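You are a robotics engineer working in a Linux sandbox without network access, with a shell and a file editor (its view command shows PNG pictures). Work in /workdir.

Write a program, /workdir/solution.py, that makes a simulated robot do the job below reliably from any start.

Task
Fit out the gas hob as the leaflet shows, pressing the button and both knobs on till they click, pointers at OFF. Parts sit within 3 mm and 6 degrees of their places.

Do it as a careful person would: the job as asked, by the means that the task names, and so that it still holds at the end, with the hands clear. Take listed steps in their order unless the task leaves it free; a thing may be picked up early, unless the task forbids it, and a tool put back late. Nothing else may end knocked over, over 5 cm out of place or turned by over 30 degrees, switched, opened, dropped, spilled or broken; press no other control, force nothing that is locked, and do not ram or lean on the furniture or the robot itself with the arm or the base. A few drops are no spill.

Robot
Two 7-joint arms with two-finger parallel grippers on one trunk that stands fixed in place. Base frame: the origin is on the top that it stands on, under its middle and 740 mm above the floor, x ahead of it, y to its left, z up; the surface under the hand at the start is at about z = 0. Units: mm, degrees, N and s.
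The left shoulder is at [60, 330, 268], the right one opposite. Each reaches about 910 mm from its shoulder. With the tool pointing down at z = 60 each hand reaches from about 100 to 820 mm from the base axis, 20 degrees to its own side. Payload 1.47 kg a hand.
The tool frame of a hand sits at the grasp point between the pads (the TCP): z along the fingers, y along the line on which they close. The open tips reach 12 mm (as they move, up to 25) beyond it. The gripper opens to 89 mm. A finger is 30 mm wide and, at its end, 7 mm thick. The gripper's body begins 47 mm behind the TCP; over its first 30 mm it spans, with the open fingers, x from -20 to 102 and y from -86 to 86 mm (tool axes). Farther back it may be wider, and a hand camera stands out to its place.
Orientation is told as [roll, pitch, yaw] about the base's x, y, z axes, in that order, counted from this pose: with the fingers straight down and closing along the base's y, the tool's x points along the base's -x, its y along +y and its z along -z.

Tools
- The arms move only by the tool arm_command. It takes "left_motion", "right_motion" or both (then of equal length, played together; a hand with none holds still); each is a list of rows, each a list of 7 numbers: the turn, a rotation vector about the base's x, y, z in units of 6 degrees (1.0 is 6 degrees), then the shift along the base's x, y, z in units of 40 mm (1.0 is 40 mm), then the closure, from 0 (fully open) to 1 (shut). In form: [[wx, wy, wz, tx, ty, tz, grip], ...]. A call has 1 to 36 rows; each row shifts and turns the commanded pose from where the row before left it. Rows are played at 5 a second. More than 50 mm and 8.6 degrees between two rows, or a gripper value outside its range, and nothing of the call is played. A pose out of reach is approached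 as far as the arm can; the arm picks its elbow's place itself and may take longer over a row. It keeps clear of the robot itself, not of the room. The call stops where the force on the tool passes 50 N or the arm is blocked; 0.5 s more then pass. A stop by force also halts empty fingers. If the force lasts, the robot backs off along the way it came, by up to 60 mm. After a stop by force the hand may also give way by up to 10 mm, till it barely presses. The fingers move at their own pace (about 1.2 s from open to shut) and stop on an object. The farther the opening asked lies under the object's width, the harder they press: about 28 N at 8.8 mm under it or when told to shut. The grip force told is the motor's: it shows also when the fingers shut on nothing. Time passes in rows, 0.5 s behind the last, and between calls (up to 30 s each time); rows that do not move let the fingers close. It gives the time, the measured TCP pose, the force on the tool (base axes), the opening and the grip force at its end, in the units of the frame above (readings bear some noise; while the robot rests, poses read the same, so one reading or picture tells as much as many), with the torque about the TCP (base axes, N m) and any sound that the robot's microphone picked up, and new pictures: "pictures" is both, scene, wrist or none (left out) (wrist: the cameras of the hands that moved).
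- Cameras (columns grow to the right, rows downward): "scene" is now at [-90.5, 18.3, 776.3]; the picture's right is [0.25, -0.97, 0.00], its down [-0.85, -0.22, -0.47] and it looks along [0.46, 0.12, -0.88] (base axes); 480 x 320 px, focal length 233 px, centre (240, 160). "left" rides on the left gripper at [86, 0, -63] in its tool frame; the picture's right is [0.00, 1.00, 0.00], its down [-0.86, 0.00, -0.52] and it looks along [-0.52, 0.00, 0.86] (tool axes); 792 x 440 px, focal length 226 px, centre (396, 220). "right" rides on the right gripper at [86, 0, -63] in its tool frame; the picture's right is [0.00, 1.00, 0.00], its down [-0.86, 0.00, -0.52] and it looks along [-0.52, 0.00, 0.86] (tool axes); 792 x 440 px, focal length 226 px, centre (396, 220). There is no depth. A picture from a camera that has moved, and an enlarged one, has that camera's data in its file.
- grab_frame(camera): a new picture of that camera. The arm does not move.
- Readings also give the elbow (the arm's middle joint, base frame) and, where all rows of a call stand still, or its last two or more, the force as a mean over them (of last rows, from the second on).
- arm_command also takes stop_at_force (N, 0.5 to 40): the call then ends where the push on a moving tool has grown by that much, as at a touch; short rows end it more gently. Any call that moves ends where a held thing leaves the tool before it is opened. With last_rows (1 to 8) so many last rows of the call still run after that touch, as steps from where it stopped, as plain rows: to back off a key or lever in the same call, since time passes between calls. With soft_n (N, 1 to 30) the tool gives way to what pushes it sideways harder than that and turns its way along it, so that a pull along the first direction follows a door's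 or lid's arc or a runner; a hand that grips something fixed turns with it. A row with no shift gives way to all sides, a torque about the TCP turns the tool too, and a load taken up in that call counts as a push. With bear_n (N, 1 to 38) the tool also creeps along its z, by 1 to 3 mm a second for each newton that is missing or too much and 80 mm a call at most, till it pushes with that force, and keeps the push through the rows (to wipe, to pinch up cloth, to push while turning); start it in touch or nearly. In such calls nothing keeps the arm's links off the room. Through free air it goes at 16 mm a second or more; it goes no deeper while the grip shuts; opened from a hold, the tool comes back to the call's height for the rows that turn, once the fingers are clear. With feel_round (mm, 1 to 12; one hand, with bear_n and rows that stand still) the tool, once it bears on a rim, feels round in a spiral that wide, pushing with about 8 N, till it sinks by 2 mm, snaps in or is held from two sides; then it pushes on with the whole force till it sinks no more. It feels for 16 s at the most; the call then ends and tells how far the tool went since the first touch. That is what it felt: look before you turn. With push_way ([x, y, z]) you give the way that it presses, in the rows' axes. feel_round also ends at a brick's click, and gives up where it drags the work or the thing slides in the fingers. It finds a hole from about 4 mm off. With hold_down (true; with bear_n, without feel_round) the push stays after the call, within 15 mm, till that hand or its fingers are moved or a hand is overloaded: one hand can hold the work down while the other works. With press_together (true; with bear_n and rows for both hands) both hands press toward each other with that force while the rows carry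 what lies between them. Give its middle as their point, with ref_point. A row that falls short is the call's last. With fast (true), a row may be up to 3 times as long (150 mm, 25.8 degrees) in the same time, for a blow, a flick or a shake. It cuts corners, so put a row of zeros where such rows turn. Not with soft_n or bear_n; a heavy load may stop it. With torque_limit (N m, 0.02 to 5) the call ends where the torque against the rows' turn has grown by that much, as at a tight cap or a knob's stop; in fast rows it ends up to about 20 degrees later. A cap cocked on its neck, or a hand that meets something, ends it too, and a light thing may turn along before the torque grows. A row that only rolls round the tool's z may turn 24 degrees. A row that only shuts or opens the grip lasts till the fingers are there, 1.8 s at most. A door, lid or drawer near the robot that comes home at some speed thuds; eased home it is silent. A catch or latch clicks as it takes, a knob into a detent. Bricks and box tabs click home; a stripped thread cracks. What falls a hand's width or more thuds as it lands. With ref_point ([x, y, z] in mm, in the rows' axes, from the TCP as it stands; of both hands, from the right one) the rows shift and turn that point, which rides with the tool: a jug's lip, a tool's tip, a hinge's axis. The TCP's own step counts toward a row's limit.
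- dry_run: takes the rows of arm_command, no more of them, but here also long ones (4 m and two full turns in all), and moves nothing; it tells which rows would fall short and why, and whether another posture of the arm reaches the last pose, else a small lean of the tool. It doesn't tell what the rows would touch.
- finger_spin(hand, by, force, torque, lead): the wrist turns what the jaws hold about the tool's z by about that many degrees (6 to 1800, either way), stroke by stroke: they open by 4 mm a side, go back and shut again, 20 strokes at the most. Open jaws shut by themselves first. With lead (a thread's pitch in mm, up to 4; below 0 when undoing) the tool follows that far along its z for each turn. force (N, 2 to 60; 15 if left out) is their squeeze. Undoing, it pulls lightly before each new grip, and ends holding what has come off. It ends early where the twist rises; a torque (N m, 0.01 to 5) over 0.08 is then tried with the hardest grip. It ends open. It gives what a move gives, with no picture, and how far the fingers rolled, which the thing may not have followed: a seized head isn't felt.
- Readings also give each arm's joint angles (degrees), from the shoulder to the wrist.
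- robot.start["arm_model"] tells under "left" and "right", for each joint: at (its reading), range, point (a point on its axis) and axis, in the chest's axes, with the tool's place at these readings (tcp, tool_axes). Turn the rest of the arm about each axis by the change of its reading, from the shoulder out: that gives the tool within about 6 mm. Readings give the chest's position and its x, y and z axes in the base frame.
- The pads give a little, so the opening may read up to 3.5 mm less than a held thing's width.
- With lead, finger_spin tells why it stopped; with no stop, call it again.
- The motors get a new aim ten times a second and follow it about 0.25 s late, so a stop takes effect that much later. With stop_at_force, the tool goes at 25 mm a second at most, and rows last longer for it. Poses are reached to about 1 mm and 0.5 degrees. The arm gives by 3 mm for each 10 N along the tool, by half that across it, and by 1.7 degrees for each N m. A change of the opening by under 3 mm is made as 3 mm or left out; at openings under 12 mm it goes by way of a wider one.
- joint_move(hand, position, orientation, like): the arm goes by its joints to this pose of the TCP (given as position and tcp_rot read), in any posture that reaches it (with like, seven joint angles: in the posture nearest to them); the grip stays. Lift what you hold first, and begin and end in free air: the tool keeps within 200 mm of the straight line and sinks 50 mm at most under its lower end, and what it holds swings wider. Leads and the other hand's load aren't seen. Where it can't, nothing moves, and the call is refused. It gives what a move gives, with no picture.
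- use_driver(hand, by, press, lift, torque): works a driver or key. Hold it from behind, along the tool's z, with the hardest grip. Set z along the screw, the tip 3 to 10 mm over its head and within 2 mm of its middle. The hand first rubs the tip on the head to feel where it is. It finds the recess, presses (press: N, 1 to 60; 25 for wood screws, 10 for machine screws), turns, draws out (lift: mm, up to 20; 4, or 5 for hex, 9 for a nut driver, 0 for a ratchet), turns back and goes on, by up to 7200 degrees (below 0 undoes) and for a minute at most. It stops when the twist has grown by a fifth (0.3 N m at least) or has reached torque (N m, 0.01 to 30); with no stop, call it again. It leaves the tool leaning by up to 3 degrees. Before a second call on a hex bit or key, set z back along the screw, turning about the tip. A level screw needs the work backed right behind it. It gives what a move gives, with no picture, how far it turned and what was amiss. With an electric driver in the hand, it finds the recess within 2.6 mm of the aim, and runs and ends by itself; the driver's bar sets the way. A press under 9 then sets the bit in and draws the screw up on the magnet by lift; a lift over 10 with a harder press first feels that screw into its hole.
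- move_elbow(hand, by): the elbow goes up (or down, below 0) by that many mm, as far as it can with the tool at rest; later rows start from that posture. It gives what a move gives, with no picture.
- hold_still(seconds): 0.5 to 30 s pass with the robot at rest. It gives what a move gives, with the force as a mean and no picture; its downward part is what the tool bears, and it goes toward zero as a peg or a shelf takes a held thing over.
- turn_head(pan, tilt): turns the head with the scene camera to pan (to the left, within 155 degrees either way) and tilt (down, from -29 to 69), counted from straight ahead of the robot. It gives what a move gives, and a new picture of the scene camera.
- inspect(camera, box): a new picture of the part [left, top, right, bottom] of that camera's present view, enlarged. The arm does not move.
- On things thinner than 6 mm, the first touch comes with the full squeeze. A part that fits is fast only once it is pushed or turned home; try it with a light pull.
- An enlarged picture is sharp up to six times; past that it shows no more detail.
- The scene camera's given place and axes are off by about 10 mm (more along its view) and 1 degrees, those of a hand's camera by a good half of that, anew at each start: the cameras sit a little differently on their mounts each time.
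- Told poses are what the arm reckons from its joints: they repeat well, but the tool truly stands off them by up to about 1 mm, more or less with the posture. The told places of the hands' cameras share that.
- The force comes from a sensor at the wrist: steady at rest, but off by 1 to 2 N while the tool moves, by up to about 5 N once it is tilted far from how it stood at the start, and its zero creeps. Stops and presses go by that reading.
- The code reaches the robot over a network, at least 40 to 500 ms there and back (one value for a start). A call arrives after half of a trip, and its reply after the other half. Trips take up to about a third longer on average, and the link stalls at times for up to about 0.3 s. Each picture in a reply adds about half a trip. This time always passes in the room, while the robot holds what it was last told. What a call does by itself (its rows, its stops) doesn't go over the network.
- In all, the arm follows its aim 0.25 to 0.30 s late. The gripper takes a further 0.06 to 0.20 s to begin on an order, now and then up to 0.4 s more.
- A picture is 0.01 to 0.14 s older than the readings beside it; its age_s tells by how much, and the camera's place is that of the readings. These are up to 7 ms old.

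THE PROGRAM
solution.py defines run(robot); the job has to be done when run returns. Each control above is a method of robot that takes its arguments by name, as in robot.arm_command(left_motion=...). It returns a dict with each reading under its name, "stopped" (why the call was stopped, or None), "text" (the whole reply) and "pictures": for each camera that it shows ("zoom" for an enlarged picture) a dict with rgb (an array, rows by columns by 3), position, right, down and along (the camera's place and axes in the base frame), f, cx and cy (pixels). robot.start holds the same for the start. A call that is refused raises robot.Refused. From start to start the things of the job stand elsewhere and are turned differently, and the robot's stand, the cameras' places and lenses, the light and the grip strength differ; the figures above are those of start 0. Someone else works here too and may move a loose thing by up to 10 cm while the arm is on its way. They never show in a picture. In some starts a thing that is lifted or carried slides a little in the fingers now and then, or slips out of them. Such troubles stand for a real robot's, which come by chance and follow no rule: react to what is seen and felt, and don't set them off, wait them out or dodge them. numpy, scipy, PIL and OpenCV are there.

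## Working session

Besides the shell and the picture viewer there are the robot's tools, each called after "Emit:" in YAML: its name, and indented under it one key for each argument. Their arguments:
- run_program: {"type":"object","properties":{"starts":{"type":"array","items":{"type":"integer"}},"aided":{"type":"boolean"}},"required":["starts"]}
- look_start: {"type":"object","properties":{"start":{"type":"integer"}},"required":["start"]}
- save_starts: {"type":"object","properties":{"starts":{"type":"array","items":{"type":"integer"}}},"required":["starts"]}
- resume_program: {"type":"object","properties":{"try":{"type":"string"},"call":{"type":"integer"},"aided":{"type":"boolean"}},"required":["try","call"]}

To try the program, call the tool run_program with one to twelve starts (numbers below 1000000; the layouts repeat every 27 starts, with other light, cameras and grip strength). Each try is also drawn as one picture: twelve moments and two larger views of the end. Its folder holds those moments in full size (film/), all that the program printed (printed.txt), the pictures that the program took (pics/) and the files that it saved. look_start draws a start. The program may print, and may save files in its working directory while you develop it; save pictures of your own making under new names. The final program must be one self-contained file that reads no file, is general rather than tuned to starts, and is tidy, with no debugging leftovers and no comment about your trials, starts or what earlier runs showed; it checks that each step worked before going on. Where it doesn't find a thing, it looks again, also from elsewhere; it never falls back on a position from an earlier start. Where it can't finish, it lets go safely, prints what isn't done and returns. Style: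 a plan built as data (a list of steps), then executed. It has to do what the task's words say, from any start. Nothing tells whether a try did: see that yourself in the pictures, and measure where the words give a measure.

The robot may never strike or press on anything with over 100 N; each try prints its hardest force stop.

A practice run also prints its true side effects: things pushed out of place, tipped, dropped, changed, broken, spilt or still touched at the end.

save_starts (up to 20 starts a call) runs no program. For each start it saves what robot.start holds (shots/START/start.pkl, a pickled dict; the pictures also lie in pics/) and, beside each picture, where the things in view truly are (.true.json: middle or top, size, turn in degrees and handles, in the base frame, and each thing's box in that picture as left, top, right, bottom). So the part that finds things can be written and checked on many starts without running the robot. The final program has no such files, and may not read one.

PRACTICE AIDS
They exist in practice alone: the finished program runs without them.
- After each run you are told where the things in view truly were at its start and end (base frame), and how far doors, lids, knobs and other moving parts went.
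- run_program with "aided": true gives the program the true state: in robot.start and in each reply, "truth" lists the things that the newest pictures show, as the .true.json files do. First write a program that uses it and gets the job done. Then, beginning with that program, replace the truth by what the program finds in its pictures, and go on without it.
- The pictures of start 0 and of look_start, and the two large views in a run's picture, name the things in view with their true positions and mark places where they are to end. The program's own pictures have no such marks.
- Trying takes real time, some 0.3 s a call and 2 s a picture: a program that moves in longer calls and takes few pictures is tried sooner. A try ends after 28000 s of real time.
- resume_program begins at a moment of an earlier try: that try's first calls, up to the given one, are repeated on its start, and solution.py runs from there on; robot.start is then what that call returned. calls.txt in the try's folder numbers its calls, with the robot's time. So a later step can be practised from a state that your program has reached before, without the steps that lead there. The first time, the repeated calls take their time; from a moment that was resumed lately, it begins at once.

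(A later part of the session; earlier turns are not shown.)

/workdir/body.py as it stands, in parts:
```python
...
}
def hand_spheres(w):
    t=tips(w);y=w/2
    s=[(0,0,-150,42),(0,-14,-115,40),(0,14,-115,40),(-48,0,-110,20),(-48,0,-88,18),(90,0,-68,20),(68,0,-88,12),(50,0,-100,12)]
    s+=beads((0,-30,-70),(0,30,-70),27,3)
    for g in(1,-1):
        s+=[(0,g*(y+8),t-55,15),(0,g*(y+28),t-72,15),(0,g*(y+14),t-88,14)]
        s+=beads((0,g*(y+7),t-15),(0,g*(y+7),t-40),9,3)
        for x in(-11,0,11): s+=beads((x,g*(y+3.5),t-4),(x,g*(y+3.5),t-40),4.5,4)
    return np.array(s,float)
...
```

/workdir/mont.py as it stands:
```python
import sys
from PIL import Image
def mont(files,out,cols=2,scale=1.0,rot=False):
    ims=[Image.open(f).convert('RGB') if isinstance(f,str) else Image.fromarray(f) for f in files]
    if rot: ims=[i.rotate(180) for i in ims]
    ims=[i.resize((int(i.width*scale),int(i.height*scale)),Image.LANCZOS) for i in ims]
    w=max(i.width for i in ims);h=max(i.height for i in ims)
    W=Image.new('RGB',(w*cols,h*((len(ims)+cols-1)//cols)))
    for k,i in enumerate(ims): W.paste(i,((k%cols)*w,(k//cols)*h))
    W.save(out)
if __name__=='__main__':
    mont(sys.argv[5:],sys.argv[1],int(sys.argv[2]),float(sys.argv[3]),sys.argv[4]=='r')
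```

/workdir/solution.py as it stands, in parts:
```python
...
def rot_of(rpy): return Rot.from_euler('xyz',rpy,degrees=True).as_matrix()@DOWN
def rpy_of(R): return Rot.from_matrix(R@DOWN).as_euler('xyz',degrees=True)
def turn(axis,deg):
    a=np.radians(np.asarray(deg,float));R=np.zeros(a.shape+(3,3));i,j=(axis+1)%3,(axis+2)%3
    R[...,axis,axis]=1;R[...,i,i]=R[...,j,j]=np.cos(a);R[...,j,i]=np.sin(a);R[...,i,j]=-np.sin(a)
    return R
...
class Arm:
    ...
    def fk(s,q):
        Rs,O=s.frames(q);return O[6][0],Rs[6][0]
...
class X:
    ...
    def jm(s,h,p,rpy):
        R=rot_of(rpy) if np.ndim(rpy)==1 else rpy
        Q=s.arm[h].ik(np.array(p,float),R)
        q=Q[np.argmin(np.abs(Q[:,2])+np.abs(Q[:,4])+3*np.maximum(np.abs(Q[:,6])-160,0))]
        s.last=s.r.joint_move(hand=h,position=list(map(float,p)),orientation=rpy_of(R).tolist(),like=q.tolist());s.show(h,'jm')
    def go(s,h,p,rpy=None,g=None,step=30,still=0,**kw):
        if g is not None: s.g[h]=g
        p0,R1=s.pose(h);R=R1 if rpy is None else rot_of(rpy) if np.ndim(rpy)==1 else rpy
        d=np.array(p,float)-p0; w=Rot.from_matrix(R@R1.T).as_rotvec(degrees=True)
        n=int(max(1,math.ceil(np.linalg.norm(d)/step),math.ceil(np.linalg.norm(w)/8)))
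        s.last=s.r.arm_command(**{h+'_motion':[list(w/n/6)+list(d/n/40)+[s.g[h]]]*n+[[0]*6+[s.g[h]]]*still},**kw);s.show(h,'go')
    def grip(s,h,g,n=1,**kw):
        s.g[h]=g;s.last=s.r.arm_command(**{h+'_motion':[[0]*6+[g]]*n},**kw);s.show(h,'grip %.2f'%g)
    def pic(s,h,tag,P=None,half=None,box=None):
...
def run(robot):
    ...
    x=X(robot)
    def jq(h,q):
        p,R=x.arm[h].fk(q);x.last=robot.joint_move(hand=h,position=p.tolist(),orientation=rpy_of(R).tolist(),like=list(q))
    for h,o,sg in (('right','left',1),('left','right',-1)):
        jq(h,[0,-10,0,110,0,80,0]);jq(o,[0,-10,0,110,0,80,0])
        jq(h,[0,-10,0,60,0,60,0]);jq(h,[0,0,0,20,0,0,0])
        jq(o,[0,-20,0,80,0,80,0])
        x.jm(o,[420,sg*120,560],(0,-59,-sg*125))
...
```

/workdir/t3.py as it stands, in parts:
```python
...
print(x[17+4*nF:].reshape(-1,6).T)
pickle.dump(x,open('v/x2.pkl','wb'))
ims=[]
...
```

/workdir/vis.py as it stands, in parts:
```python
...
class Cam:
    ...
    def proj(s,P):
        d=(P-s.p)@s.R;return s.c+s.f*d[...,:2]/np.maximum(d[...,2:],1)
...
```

View /workdir/v/a.png

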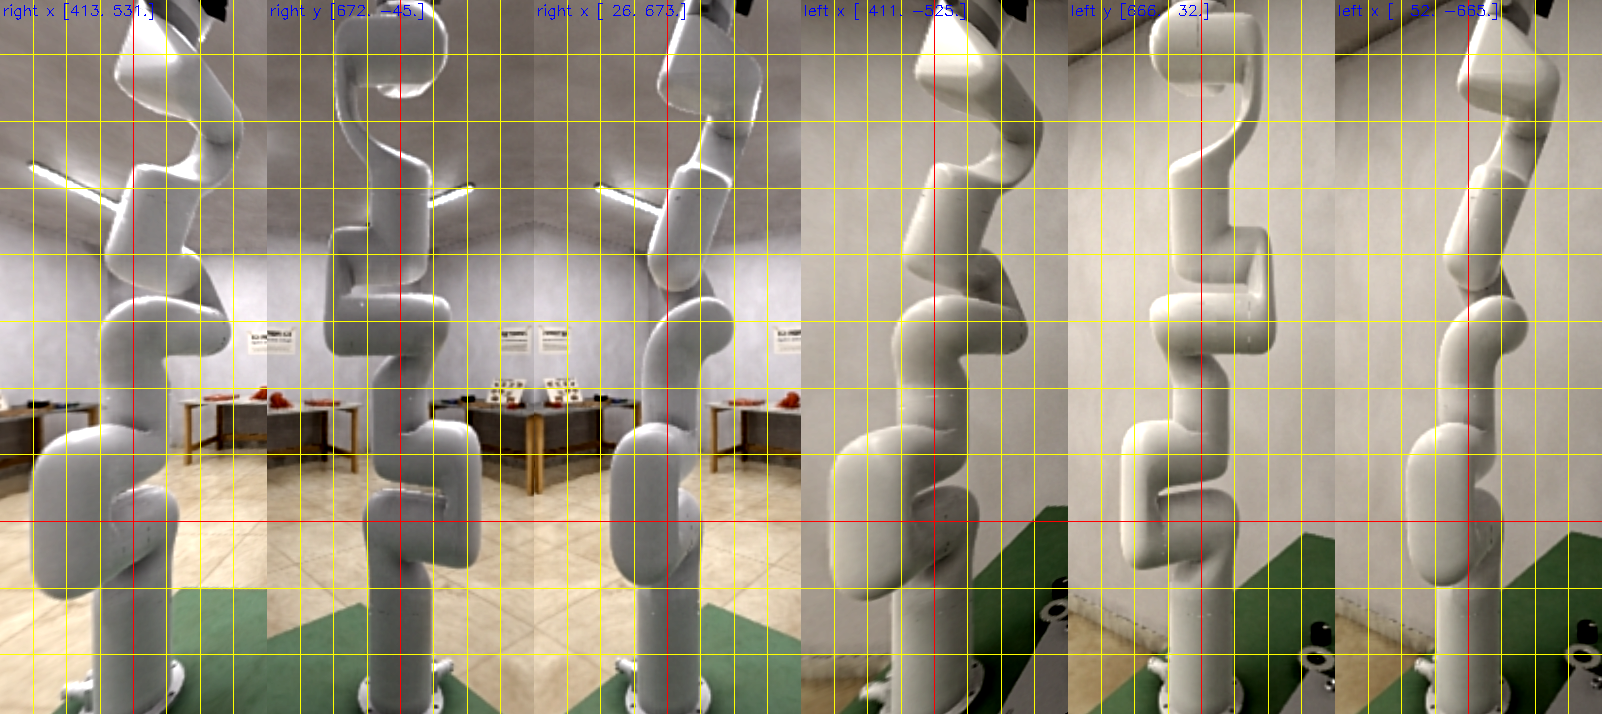

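```bash
cd /workdir; python3 - <<'EOF'
import re
s=open('body.py').read()
a=s.index('LINKS={');b=s.index('def hand_spheres')
s=s[:a]+'''LINKS={
 0:[(0,0,-70,48),(0,-8,0,52)],
 1:[(0,72,-10,54),(0,72,45,54),(0,72,100,52),(0,10,105,48),(0,0,160,45)],
 2:[(0,0,215,45),(15,0,260,46),(52,30,293,45),(52,-25,293,45)],
 3:[(0,-75,0,45),(-35,-80,45,40),(-75,-70,95,42),(-77,0,100,46),(-77,0,160,45),(-77,0,215,45)],
 4:[(0,-45,-85,35),(0,-75,-45,30),(0,-60,0,42)],
 5:[(0,25,0,48),(0,-20,0,45),(-70,0,-5,52),(-76,0,55,42)],
}
'''+s[b:]
s=s.replace('(90,0,-68,20),(68,0,-88,12),(50,0,-100,12)','(90,0,-73,21),(68,0,-92,12),(50,0,-103,12)').replace('(-48,0,-110,20),(-48,0,-88,18)','(-42,0,-118,20),(-42,0,-95,19)')
open('body.py','w').write(s)
EOF
cat > t.py <<'EOF'
from vis import *
import pickle,json
from PIL import Image
from mont import mont
L=pickle.load(open('runs/011_start0/log.pkl','rb'))
x=pickle.load(open('v/x2.pkl','rb'))
fix={'left':x[3:9],'right':x[9:15]}
def load(f):
    p=json.load(open(f+'.json'));p={k:np.array(v) if isinstance(v,list) else v for k,v in p.items()};p['rgb']=np.array(Image.open(f+'.png').convert('RGB'));return p
ims=[]
for p,ax in ((L[0],0),(L[3],0),(dict(load('runs/007_start0/pics/032_right'),hand='right'),0),(dict(load('runs/007_start0/pics/035_right'),hand='right'),0),(L[0],1)):
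    c=Cam(p,fix[p['hand']])
    U,Z=np.meshgrid(np.arange(-300,200,1.5),np.arange(900,-50,-1.5))
    P=np.zeros(U.shape+(3,));P[...,ax]=U;P[...,2]=Z
    uv=c.proj(P).astype('f4');im=cv2.remap(p['rgb'],uv[...,0],uv[...,1],cv2.INTER_LINEAR)
    im=np.clip((im.astype('f4'))*1.6,0,255).astype('u1')
    for u in range(-300,200,100): cv2.line(im,(int((u+300)/1.5),0),(int((u+300)/1.5),900),(255,0,0) if u==0 else (255,255,0),1)
    for z in range(0,900,100): cv2.line(im,(0,int((900-z)/1.5)),(400,int((900-z)/1.5)),(255,0,0) if z==0 else (255,255,0),1)
    cv2.putText(im,f'{c.p.round()}',(2,15),0,.5,(0,0,255))
    ims.append(im)
mont(ims,'v/a.png',5)
EOF
python3 t.py
```

```text
(no output)
```

View /workdir/v/a.png

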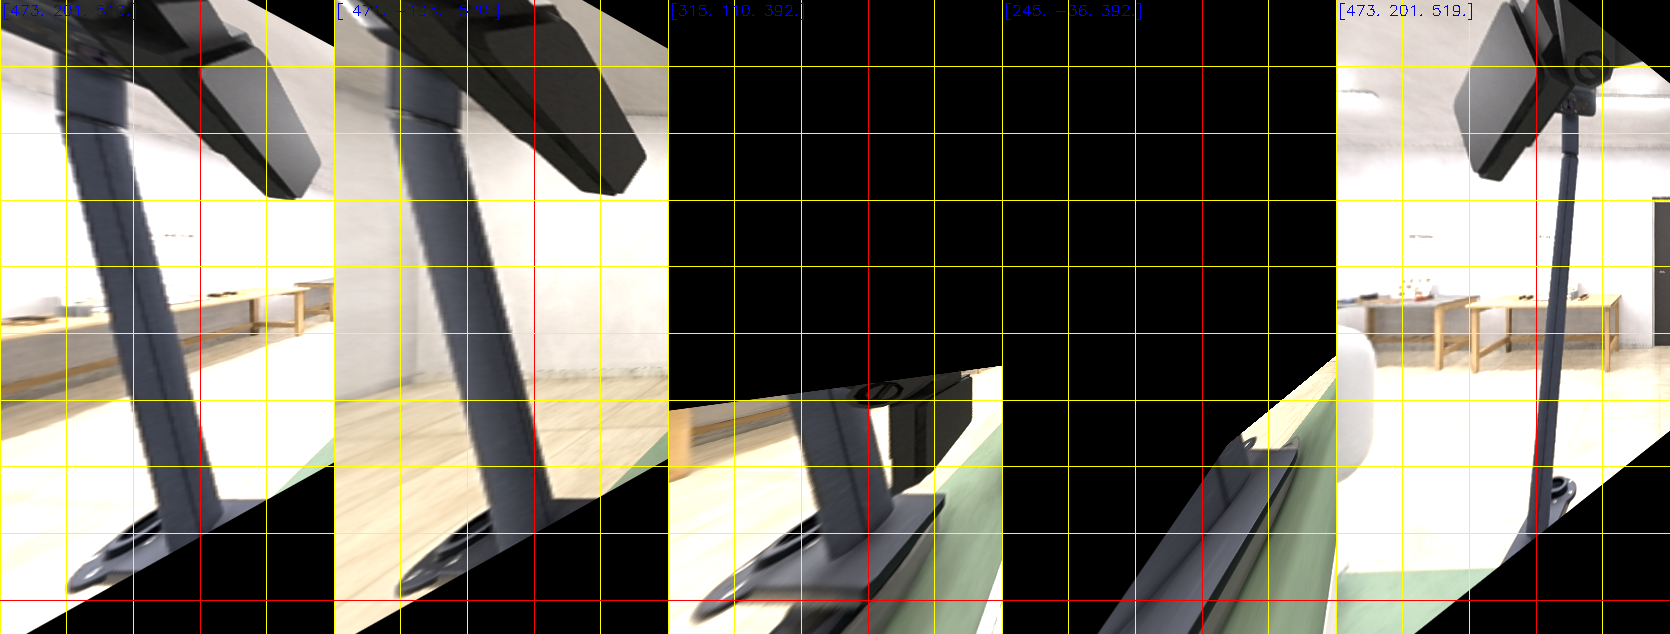

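```bash
cd /workdir; python3 - <<'EOF'
s=open('runs/010_start0/solution.py').read()
s=s.replace("x.jm(h,[400,-400,300],(0,0,180))","x.jm(h,[300,-650,300],(0,0,120))")
s=s.replace("x.jm(h,[400,100,300],(0,0,180));x.jm(h,[200,-130,200],(0,0,90))","x.jm(h,[400,100,300],(0,0,180));x.jm(h,[250,-100,200],(0,0,-112))")
s=s.replace("46,9.5,150)","46,9.5,-112)").replace("[250,-50,140],(0,0,150)","[250,-50,140],(0,0,-112)")
s=s.replace("    h='right'\n    c=","    h='right'\n    x.jm(h,[400,-300,300],(0,0,180))\n    c=")
open('solution.py','w').write(s)
EOF
```

```text
(no output)
```

Emit:
run_program:
  starts: [0]

```text
start 0: the program crashed; ended at 36 s after 18 calls; force stops 0; side effects: none; picture: runs/012_start0/film.png
truly, at the start (base frame, mm): gas hob middle [306.0, 206.0, 33.0], turned -89.0 degrees; large burner crown middle [173.0, 491.0, 10.0], turned -77.0 degrees; large burner cap middle [315.0, 646.0, 8.0], turned 74.0 degrees; pan support middle [492.0, 572.0, 24.0], turned 42.0 degrees; small burner crown middle [127.0, -104.0, 10.0], turned 141.0 degrees; small burner cap middle [113.0, -200.0, 8.0], turned -56.0 degrees; pan support middle [399.0, -222.0, 24.0], turned 4.0 degrees; hob knob middle [393.0, -72.0, 12.0], turned 6.0 degrees; spark button middle [234.0, -216.0, 9.0], turned 167.0 degrees; gas hob leaflet middle [661.0, 216.0, 133.0], turned -90.0 degrees
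truly, at the end (base frame, mm): gas hob middle [306.0, 206.0, 33.0], turned -89.0 degrees; large burner crown middle [173.0, 491.0, 10.0], turned -77.0 degrees; large burner cap middle [315.0, 646.0, 8.0], turned 74.0 degrees; pan support middle [492.0, 572.0, 24.0], turned 42.0 degrees; small burner crown middle [306.0, 164.0, 57.0], turned 140.0 degrees; small burner cap middle [113.0, -200.0, 8.0], turned -56.0 degrees; pan support middle [399.0, -222.0, 24.0], turned 4.0 degrees; hob knob middle [393.0, -72.0, 12.0], turned 6.0 degrees; spark button middle [234.0, -216.0, 9.0], turned 167.0 degrees
Traceback (most recent call last):
  File "solution.py", line 119, in run
    pick(h,(113,-200),46,9.5,-112)
    ~~~~^^^^^^^^^^^^^^^^^^^^^^^^^^
  File "solution.py", line 109, in pick
    x.jm(h,[*P,140],(0,0,yaw));x.go(h,[*P,z+tips(w)],still=1)
    ~~~~^^^^^^^^^^^^^^^^^^^^^^
  File "solution.py", line 75, in jm
    s.last=s.r.joint_move(hand=h,position=list(map(float,p)),orientation=rpy_of(R).tolist(),like=q.tolist());s.show(h,'jm')
           ~~~~~~~~~~~~~~^^^^^^^^^^^^^^^^^^^^^^^^^^^^^^^^^^^^^^^^^^^^^^^^^^^^^^^^^^^^^^^^^^^^^^^^^^^^^^^^^^^
Refused: it found no way there; nothing moved
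```

```bash
cd /workdir; python3 - <<'EOF'
s=open('solution.py').read()
s=s.replace("x.jm(h,[300,-650,300],(0,0,120))","jq(h,[20,-10,0,90,0,80,0]);jq(h,[-50,-10,0,90,0,80,0]);jq(h,[-120,-10,0,90,0,80,0])")
s=s.replace("    def H(a,b)","""    def jq(h,q):
        p,R=x.arm[h].fk(q);x.last=robot.joint_move(hand=h,position=p.tolist(),orientation=rpy_of(R).tolist(),like=list(q))
    def tr(name):
        r=robot.grab_frame(camera='right')
        print('   truth',[(t['centre'],t['yaw'],t['tilt']) for t in r['truth'] if t['name']==name])
    def H(a,b)""")
s=s.replace("    x.jm(h,[400,-300,300],(0,0,180))\n","""    jq(h,[-50,-10,0,90,0,80,0]);x.jm(h,[400,-300,300],(0,0,180))
    for (a,b,z,th) in [(-46,0,38.6,30),(-25,-74,27,0),(-42,-74,28,30)]:
        print('--- test',a,b,th)
        R=rot_of([0,th,184]);tip=np.array([399,-222,z])+turn(2,4)@[a,b,0];p=tip-25*R[:,2]
        x.grip(h,.7);x.jm(h,p+[0,0,80],R);x.go(h,p);x.grip(h,1);x.go(h,p+[0,0,50],step=15,still=4);tr('pan support');x.pic(h,'s')
        x.go(h,p+[-100,0,50]);x.go(h,p+[0,0,50],still=4);tr('pan support')
        x.go(h,p+[0,0,.5],step=10);x.grip(h,.7);x.go(h,p+[0,0,80]);tr('pan support')
""")
open('solution.py','w').write(s)
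EOF
```

```text
(no output)
```

Emit:
run_program:
  starts: [0]
  aided: true

```text
start 0: the program crashed; ended at 193 s after 124 calls; force stops 0; side effects: none; picture: runs/013_start0/film.png
truly, at the start (base frame, mm): gas hob middle [306.0, 206.0, 33.0], turned -89.0 degrees; large burner crown middle [173.0, 491.0, 10.0], turned -77.0 degrees; large burner cap middle [315.0, 646.0, 8.0], turned 74.0 degrees; pan support middle [492.0, 572.0, 24.0], turned 42.0 degrees; small burner crown middle [127.0, -104.0, 10.0], turned 141.0 degrees; small burner cap middle [113.0, -200.0, 8.0], turned -56.0 degrees; pan support middle [399.0, -222.0, 24.0], turned 4.0 degrees; hob knob middle [393.0, -72.0, 12.0], turned 6.0 degrees; spark button middle [234.0, -216.0, 9.0], turned 167.0 degrees; gas hob leaflet middle [661.0, 216.0, 133.0], turned -90.0 degrees
truly, at the end (base frame, mm): gas hob middle [305.0, 207.0, 33.0], turned -89.0 degrees; large burner crown middle [173.0, 491.0, 10.0], turned -77.0 degrees; large burner cap middle [315.0, 646.0, 8.0], turned 74.0 degrees; pan support middle [492.0, 572.0, 24.0], turned 42.0 degrees; small burner crown middle [307.0, 165.0, 57.0], turned 140.0 degrees; small burner cap middle [307.0, 164.0, 68.0], turned -124.0 degrees; pan support middle [289.0, 163.0, 66.0], turned 1.0 degrees; hob knob middle [305.0, 24.0, 57.0], turned -91.0 degrees; spark button middle [234.0, 23.0, 54.0], turned 155.0 degrees
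Traceback (most recent call last):
  File "solution.py", line 152, in run
    x.grip(h,.6);x.go(h,[*T,110]);x.grip(h,1);x.go(h,[*T,70],step=1,stop_at_force=3)
                                              ~~~~^^^^^^^^^^^^^^^^^^^^^^^^^^^^^^^^^^
  File "solution.py", line 81, in go
    s.last=s.r.arm_command(**{h+'_motion':[list(w/n/6)+list(d/n/40)+[s.g[h]]]*n+[[0]*6+[s.g[h]]]*still},**kw);s.show(h,'go')
           ~~~~~~~~~~~~~~~^^^^^^^^^^^^^^^^^^^^^^^^^^^^^^^^^^^^^^^^^^^^^^^^^^^^^^^^^^^^^^^^^^^^^^^^^^^^^^^^^^^
Refused: the rows must be a list of 1 to 36 entries
```

```bash
cd /workdir && cat runs/013_start0/out.txt | cut -c1-260 | head -220
```

```text
--- pick (127, -104)
grip 0.30 [387.5, -55.8, 327.1] [0.0, 0.0, -0.1] F [-0.1, 0.1, -0.1] w 62.1 4.5
go [127.0, -104.6, 34.4] [0.1, -0.2, 179.8] F [-0.3, 0.2, 0.2] w 62.1 11.3
grip 1.00 [127.0, -104.7, 34.5] [0.0, -0.2, 179.8] F [-0.4, 0.0, 0.8] w 45.2 13.3
go [127.4, -104.3, 139.5] [0.0, -0.2, 179.9] F [-0.3, 0.1, -0.5] w 45.2 14.8
go [305.6, 164.9, 93.7] [-0.1, 0.2, 179.9] F [0.0, -0.1, -0.6] w 45.2 18.1
go [306.9, 164.8, 81.5] [-0.1, 0.2, 179.9] F [-0.3, 0.1, 0.7] w 45.2 20.9 stopped in row 10 (right hand): touch; 
grip 1.00 [306.9, 164.8, 81.5] [-0.1, 0.2, 179.9] F [-0.4, -0.2, 0.4] w 45.2 22.0
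grip 0.35 [306.9, 164.8, 81.4] [-0.1, 0.2, 179.9] F [-0.4, -0.2, 0.3] w 57.1 23.3
go [305.8, 163.1, 139.8] [-0.1, 0.2, 179.9] F [-0.1, -0.1, -0.1] w 57.1 24.4
--- pick (113, -200)
grip 0.30 [249.9, -100.4, 200.0] [-0.1, 0.1, -112.2] F [0.1, -0.3, 0.2] w 62.1 39.2
go [113.1, -199.9, 33.1] [-0.1, 0.0, -112.1] F [0.1, -0.3, -0.2] w 62.1 42.4
grip 1.00 [113.1, -199.9, 33.3] [-0.1, 0.0, -112.1] F [0.2, 0.0, 0.3] w 45.2 44.5
go [113.2, -199.3, 140.3] [-0.2, 0.1, -112.1] F [0.0, -0.3, -0.8] w 45.2 46.0
go [305.9, 164.6, 102.6] [0.1, -0.2, -179.8] F [-0.1, 0.2, -0.7] w 45.2 53.1
go [307.4, 164.2, 93.5] [0.1, -0.1, -179.8] F [-0.3, 0.0, 0.3] w 45.2 55.5 stopped in row 8 (left hand): touch; 
grip 1.00 [307.4, 164.2, 93.5] [0.1, -0.1, -179.8] F [-0.2, 0.1, 0.1] w 45.2 56.6
grip 0.35 [307.4, 164.2, 93.4] [0.1, -0.1, -179.8] F [0.0, -0.6, 0.1] w 57.1 57.9
go [305.1, 165.2, 140.0] [0.1, -0.1, -179.8] F [0.0, -0.1, 0.0] w 57.1 59.0
--- test -46 0 30
grip 0.70 [399.7, -299.8, 299.5] [-0.1, 0.0, -179.9] F [-0.1, -0.4, 0.2] w 26.4 69.3
go [341.0, -226.2, 60.7] [-0.1, 30.1, -176.1] F [-0.4, 0.4, 0.5] w 26.4 72.8
grip 1.00 [340.8, -226.1, 60.5] [0.0, 30.0, -175.9] F [-0.7, -0.2, 0.4] w 8.1 74.3
go [340.8, -226.2, 110.0] [-0.1, 29.6, -176.2] F [-0.1, -0.1, -5.6] w 8.1 76.6
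   truth [([492.0, 572.0, 24.0], 42.0, 0), ([399.0, -222.0, 73.0], 4.0, 0)]
go [327.2, -225.9, 109.8] [-0.1, 29.6, -176.1] F [0.2, 0.0, -5.5] w 8.1 78.1 right hand out of reach, approached as far as the arm can: row 1 (row 1: the arm would meet the robot's body; short by 11.0 mm and 0.0 degrees)
go [341.0, -226.4, 109.9] [-0.1, 29.6, -176.1] F [-0.4, 0.1, -5.6] w 8.1 79.8
   truth [([492.0, 572.0, 24.0], 42.0, 0), ([399.0, -222.0, 73.0], 4.0, 0)]
go [341.1, -226.1, 60.9] [0.1, 29.8, -176.1] F [-0.4, -0.2, -5.6] w 8.1 81.8
grip 0.70 [340.8, -226.0, 61.0] [0.1, 29.9, -176.1] F [-0.3, -0.3, 0.0] w 26.7 83.1
go [339.8, -225.5, 141.1] [-0.1, 30.2, -176.1] F [-0.3, 0.0, -0.1] w 26.7 84.5
   truth [([492.0, 572.0, 24.0], 42.0, 0), ([400.0, -222.0, 24.0], 4.0, 0)]
--- test -25 -74 0
grip 0.70 [339.7, -225.5, 140.7] [-0.1, 30.1, -176.1] F [-0.2, 0.0, 0.0] w 26.7 85.7
go [378.4, -298.0, 51.3] [0.0, -0.1, -176.1] F [-0.3, 0.0, 0.2] w 26.7 89.0
grip 1.00 [378.4, -297.9, 51.5] [0.0, 0.0, -176.1] F [-0.3, 0.5, 0.5] w 9.9 90.6
go [379.8, -297.4, 103.1] [0.2, 0.2, -176.2] F [-0.4, -0.3, -3.5] w 11.9 92.9
   truth [([492.0, 572.0, 24.0], 42.0, 0), ([400.0, -227.0, 51.0], 2.0, 16)]
go [279.2, -297.4, 101.8] [0.2, 0.0, -176.0] F [0.4, -0.1, -3.0] w 11.3 95.1
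go [379.6, -297.5, 101.3] [-0.1, -0.1, -175.9] F [-0.5, 0.4, -3.8] w 11.3 97.4
   truth [([492.0, 572.0, 24.0], 42.0, 0), ([399.0, -227.0, 49.0], 3.0, 15)]
go [379.8, -297.2, 57.1] [-0.3, 0.4, -175.9] F [-4.1, -0.9, 9.3] w 9.9 99.4
grip 0.70 [379.6, -297.2, 57.1] [-0.3, 0.4, -176.0] F [-0.4, 0.0, 0.0] w 26.7 101.2
go [378.2, -297.3, 128.2] [-0.2, 0.0, -176.0] F [-0.2, 0.0, 0.2] w 26.7 102.5
   truth [([492.0, 572.0, 24.0], 42.0, 0), ([401.0, -222.0, 24.0], 4.0, 0)]
--- test -42 -74 30
grip 0.70 [378.4, -297.3, 127.7] [-0.2, -0.1, -176.0] F [-0.6, 0.0, 0.5] w 26.7 103.7
go [350.4, -299.5, 49.6] [0.0, 30.2, -175.9] F [-0.6, 0.1, 0.1] w 26.7 108.8
grip 1.00 [350.5, -299.4, 49.5] [0.0, 30.1, -176.0] F [-0.3, 0.1, 0.2] w 9.9 110.3
go [349.1, -299.9, 100.2] [0.7, 29.7, -175.6] F [-0.4, -0.5, -4.7] w 11.9 112.6
   truth [([492.0, 572.0, 24.0], 42.0, 0), ([397.0, -227.0, 51.0], 3.0, 15)]
go [281.1, -300.0, 99.3] [0.5, 29.9, -175.8] F [-0.1, -0.6, -3.6] w 11.9 115.3 right hand out of reach, approached as far as the arm can: row 3 (row 3: the arm would meet the robot's body; short by 6.0 mm and 0.0 degrees)
go [350.2, -299.2, 99.1] [0.0, 30.1, -175.9] F [-0.3, 0.1, -4.8] w 11.9 117.4
   truth [([492.0, 572.0, 24.0], 42.0, 0), ([397.0, -225.0, 50.0], 4.0, 14)]
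go [350.7, -299.5, 52.2] [-0.4, 30.7, -176.0] F [-4.1, -1.0, 8.9] w 9.9 119.7
grip 0.70 [350.6, -300.1, 53.0] [-0.3, 30.1, -175.9] F [-0.3, -0.1, 0.2] w 26.7 122.2
go [348.2, -298.9, 127.5] [0.2, 30.2, -175.8] F [-0.5, 0.0, 0.4] w 26.7 123.6
   truth [([492.0, 572.0, 24.0], 42.0, 0), ([401.0, -222.0, 24.0], 4.0, 0)]
--- pick [ 357.10230989 -224.9297719 ]
grip 0.73 [348.2, -299.0, 127.4] [0.2, 30.1, -175.8] F [-0.4, 0.0, 0.2] w 23.5 125.3
go [354.1, -224.3, 61.5] [0.2, -0.2, -176.0] F [-6.8, 0.2, 3.4] w 24.1 130.3
grip 1.00 [356.7, -224.4, 61.5] [0.0, 0.0, -175.8] F [-0.9, 0.9, 0.2] w 8.1 131.8
go [356.9, -225.3, 139.8] [0.1, -0.1, -176.1] F [-0.5, -0.2, -5.8] w 8.1 133.2
go [264.7, 162.0, 112.3] [-0.1, 0.0, -179.0] F [-1.2, 0.3, -2.9] w 8.1 136.2
go [265.2, 163.3, 112.9] [-0.1, -0.1, -179.0] F [-1.1, 1.0, -2.0] w 8.1 138.3 stopped in row 6 (right hand): touch; 
grip 1.00 [265.1, 162.5, 112.5] [-0.1, -0.1, -178.9] F [-0.9, 0.4, -2.4] w 8.1 139.4
grip 0.70 [265.1, 162.5, 112.4] [-0.1, -0.1, -179.5] F [-0.5, -0.1, 0.4] w 26.7 140.7
go [264.1, 163.8, 200.6] [-0.2, -0.1, -179.5] F [-0.6, 0.0, 0.0] w 26.7 142.0
--- pick (393, -72)
grip 0.41 [263.9, 164.0, 199.3] [-0.1, -0.1, -179.4] F [-0.4, -0.1, 0.0] w 51.6 143.6
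go [393.1, -71.3, 33.7] [0.0, 0.2, -84.1] F [-0.5, -0.1, 0.5] w 51.6 148.7
grip 1.00 [393.0, -71.3, 33.8] [0.0, 0.2, -84.1] F [-0.6, -0.2, 0.6] w 36.0 150.2
go [393.0, -72.0, 140.3] [-0.1, 0.2, -84.1] F [-0.4, 0.2, 0.0] w 36.0 151.7
go [306.8, 23.7, 96.3] [-0.1, 0.2, -178.9] F [-0.5, 0.2, -0.3] w 36.0 156.0
go [306.5, 23.6, 87.6] [0.0, 0.1, -179.0] F [-0.8, 0.0, 0.3] w 36.0 159.2 stopped in row 11 (right hand): touch; 
grip 1.00 [306.5, 23.6, 87.7] [0.0, 0.1, -179.0] F [-0.7, 0.0, 0.1] w 36.0 160.3
go [306.5, 23.7, 87.6] [0.0, 0.1, -179.0] F [-0.8, 0.2, 0.5] w 36.0 161.9 stopped in row 5 (right hand): touch; 
grip 1.00 [306.5, 23.7, 87.6] [0.0, 0.1, -179.0] F [-0.8, 0.2, 0.2] w 36.0 163.0
go [306.4, 23.7, 87.5] [0.0, 0.1, -179.0] F [-0.8, -0.1, 0.5] w 36.0 164.6 stopped in row 5 (right hand): touch; 
grip 1.00 [306.4, 23.7, 87.5] [0.0, 0.1, -179.0] F [-0.9, -0.1, 0.1] w 36.0 165.7
go [306.4, 23.7, 87.5] [0.0, 0.1, -179.0] F [-0.6, -0.2, 0.5] w 36.0 167.4 stopped in row 5 (right hand): touch; 
grip 1.00 [306.4, 23.7, 87.5] [0.0, 0.1, -179.0] F [-0.5, -0.1, 0.3] w 36.0 168.5
go [306.4, 23.7, 87.2] [0.0, 0.1, -179.0] F [-0.5, -0.1, 0.3] w 36.0 170.2 stopped in row 5 (right hand): touch; 
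grip 1.00 [306.4, 23.7, 87.4] [-0.1, 0.1, -179.0] F [-0.4, -0.1, 0.3] w 36.0 171.3
grip 0.45 [306.4, 23.7, 87.4] [0.0, 0.1, -179.0] F [-0.4, -0.1, 0.4] w 48.7 172.6
go [306.4, 22.7, 140.5] [-0.1, 0.2, -179.0] F [-0.6, 0.0, -0.3] w 48.7 173.8
--- pick (234, -216)
grip 0.57 [306.6, 22.9, 140.3] [0.0, 0.1, -179.0] F [-0.5, 0.1, -0.3] w 38.0 175.1
go [233.8, -215.6, 32.7] [0.0, -0.1, -179.8] F [-0.2, -0.2, 0.2] w 38.0 178.8
grip 1.00 [233.8, -215.6, 32.7] [0.0, -0.1, -179.8] F [-0.2, -0.2, 0.4] w 21.5 180.3
go [233.2, -216.0, 139.9] [0.0, -0.1, -179.8] F [-0.1, 0.5, 0.3] w 21.5 181.9
go [235.2, 22.7, 92.4] [-0.2, 0.0, 179.9] F [-0.2, -0.2, 0.2] w 21.5 185.0
go [234.7, 22.6, 84.1] [-0.2, -0.1, 179.9] F [-0.1, -0.1, 0.2] w 21.5 187.9 stopped in row 11 (right hand): touch; 
grip 1.00 [234.8, 22.6, 84.1] [-0.2, -0.1, 179.9] F [-0.3, -0.2, 0.1] w 21.5 189.0
grip 0.60 [234.8, 22.6, 84.1] [-0.2, -0.1, 179.9] F [0.0, -0.2, 0.0] w 35.7 190.3
go [233.9, 22.4, 110.5] [-0.3, 0.0, 179.9] F [-0.1, 0.2, 0.8] w 35.7 191.2
grip 1.00 [234.1, 21.4, 109.6] [-0.2, 0.0, 179.9] F [-0.2, -0.1, 0.1] w 0.0 192.7
```

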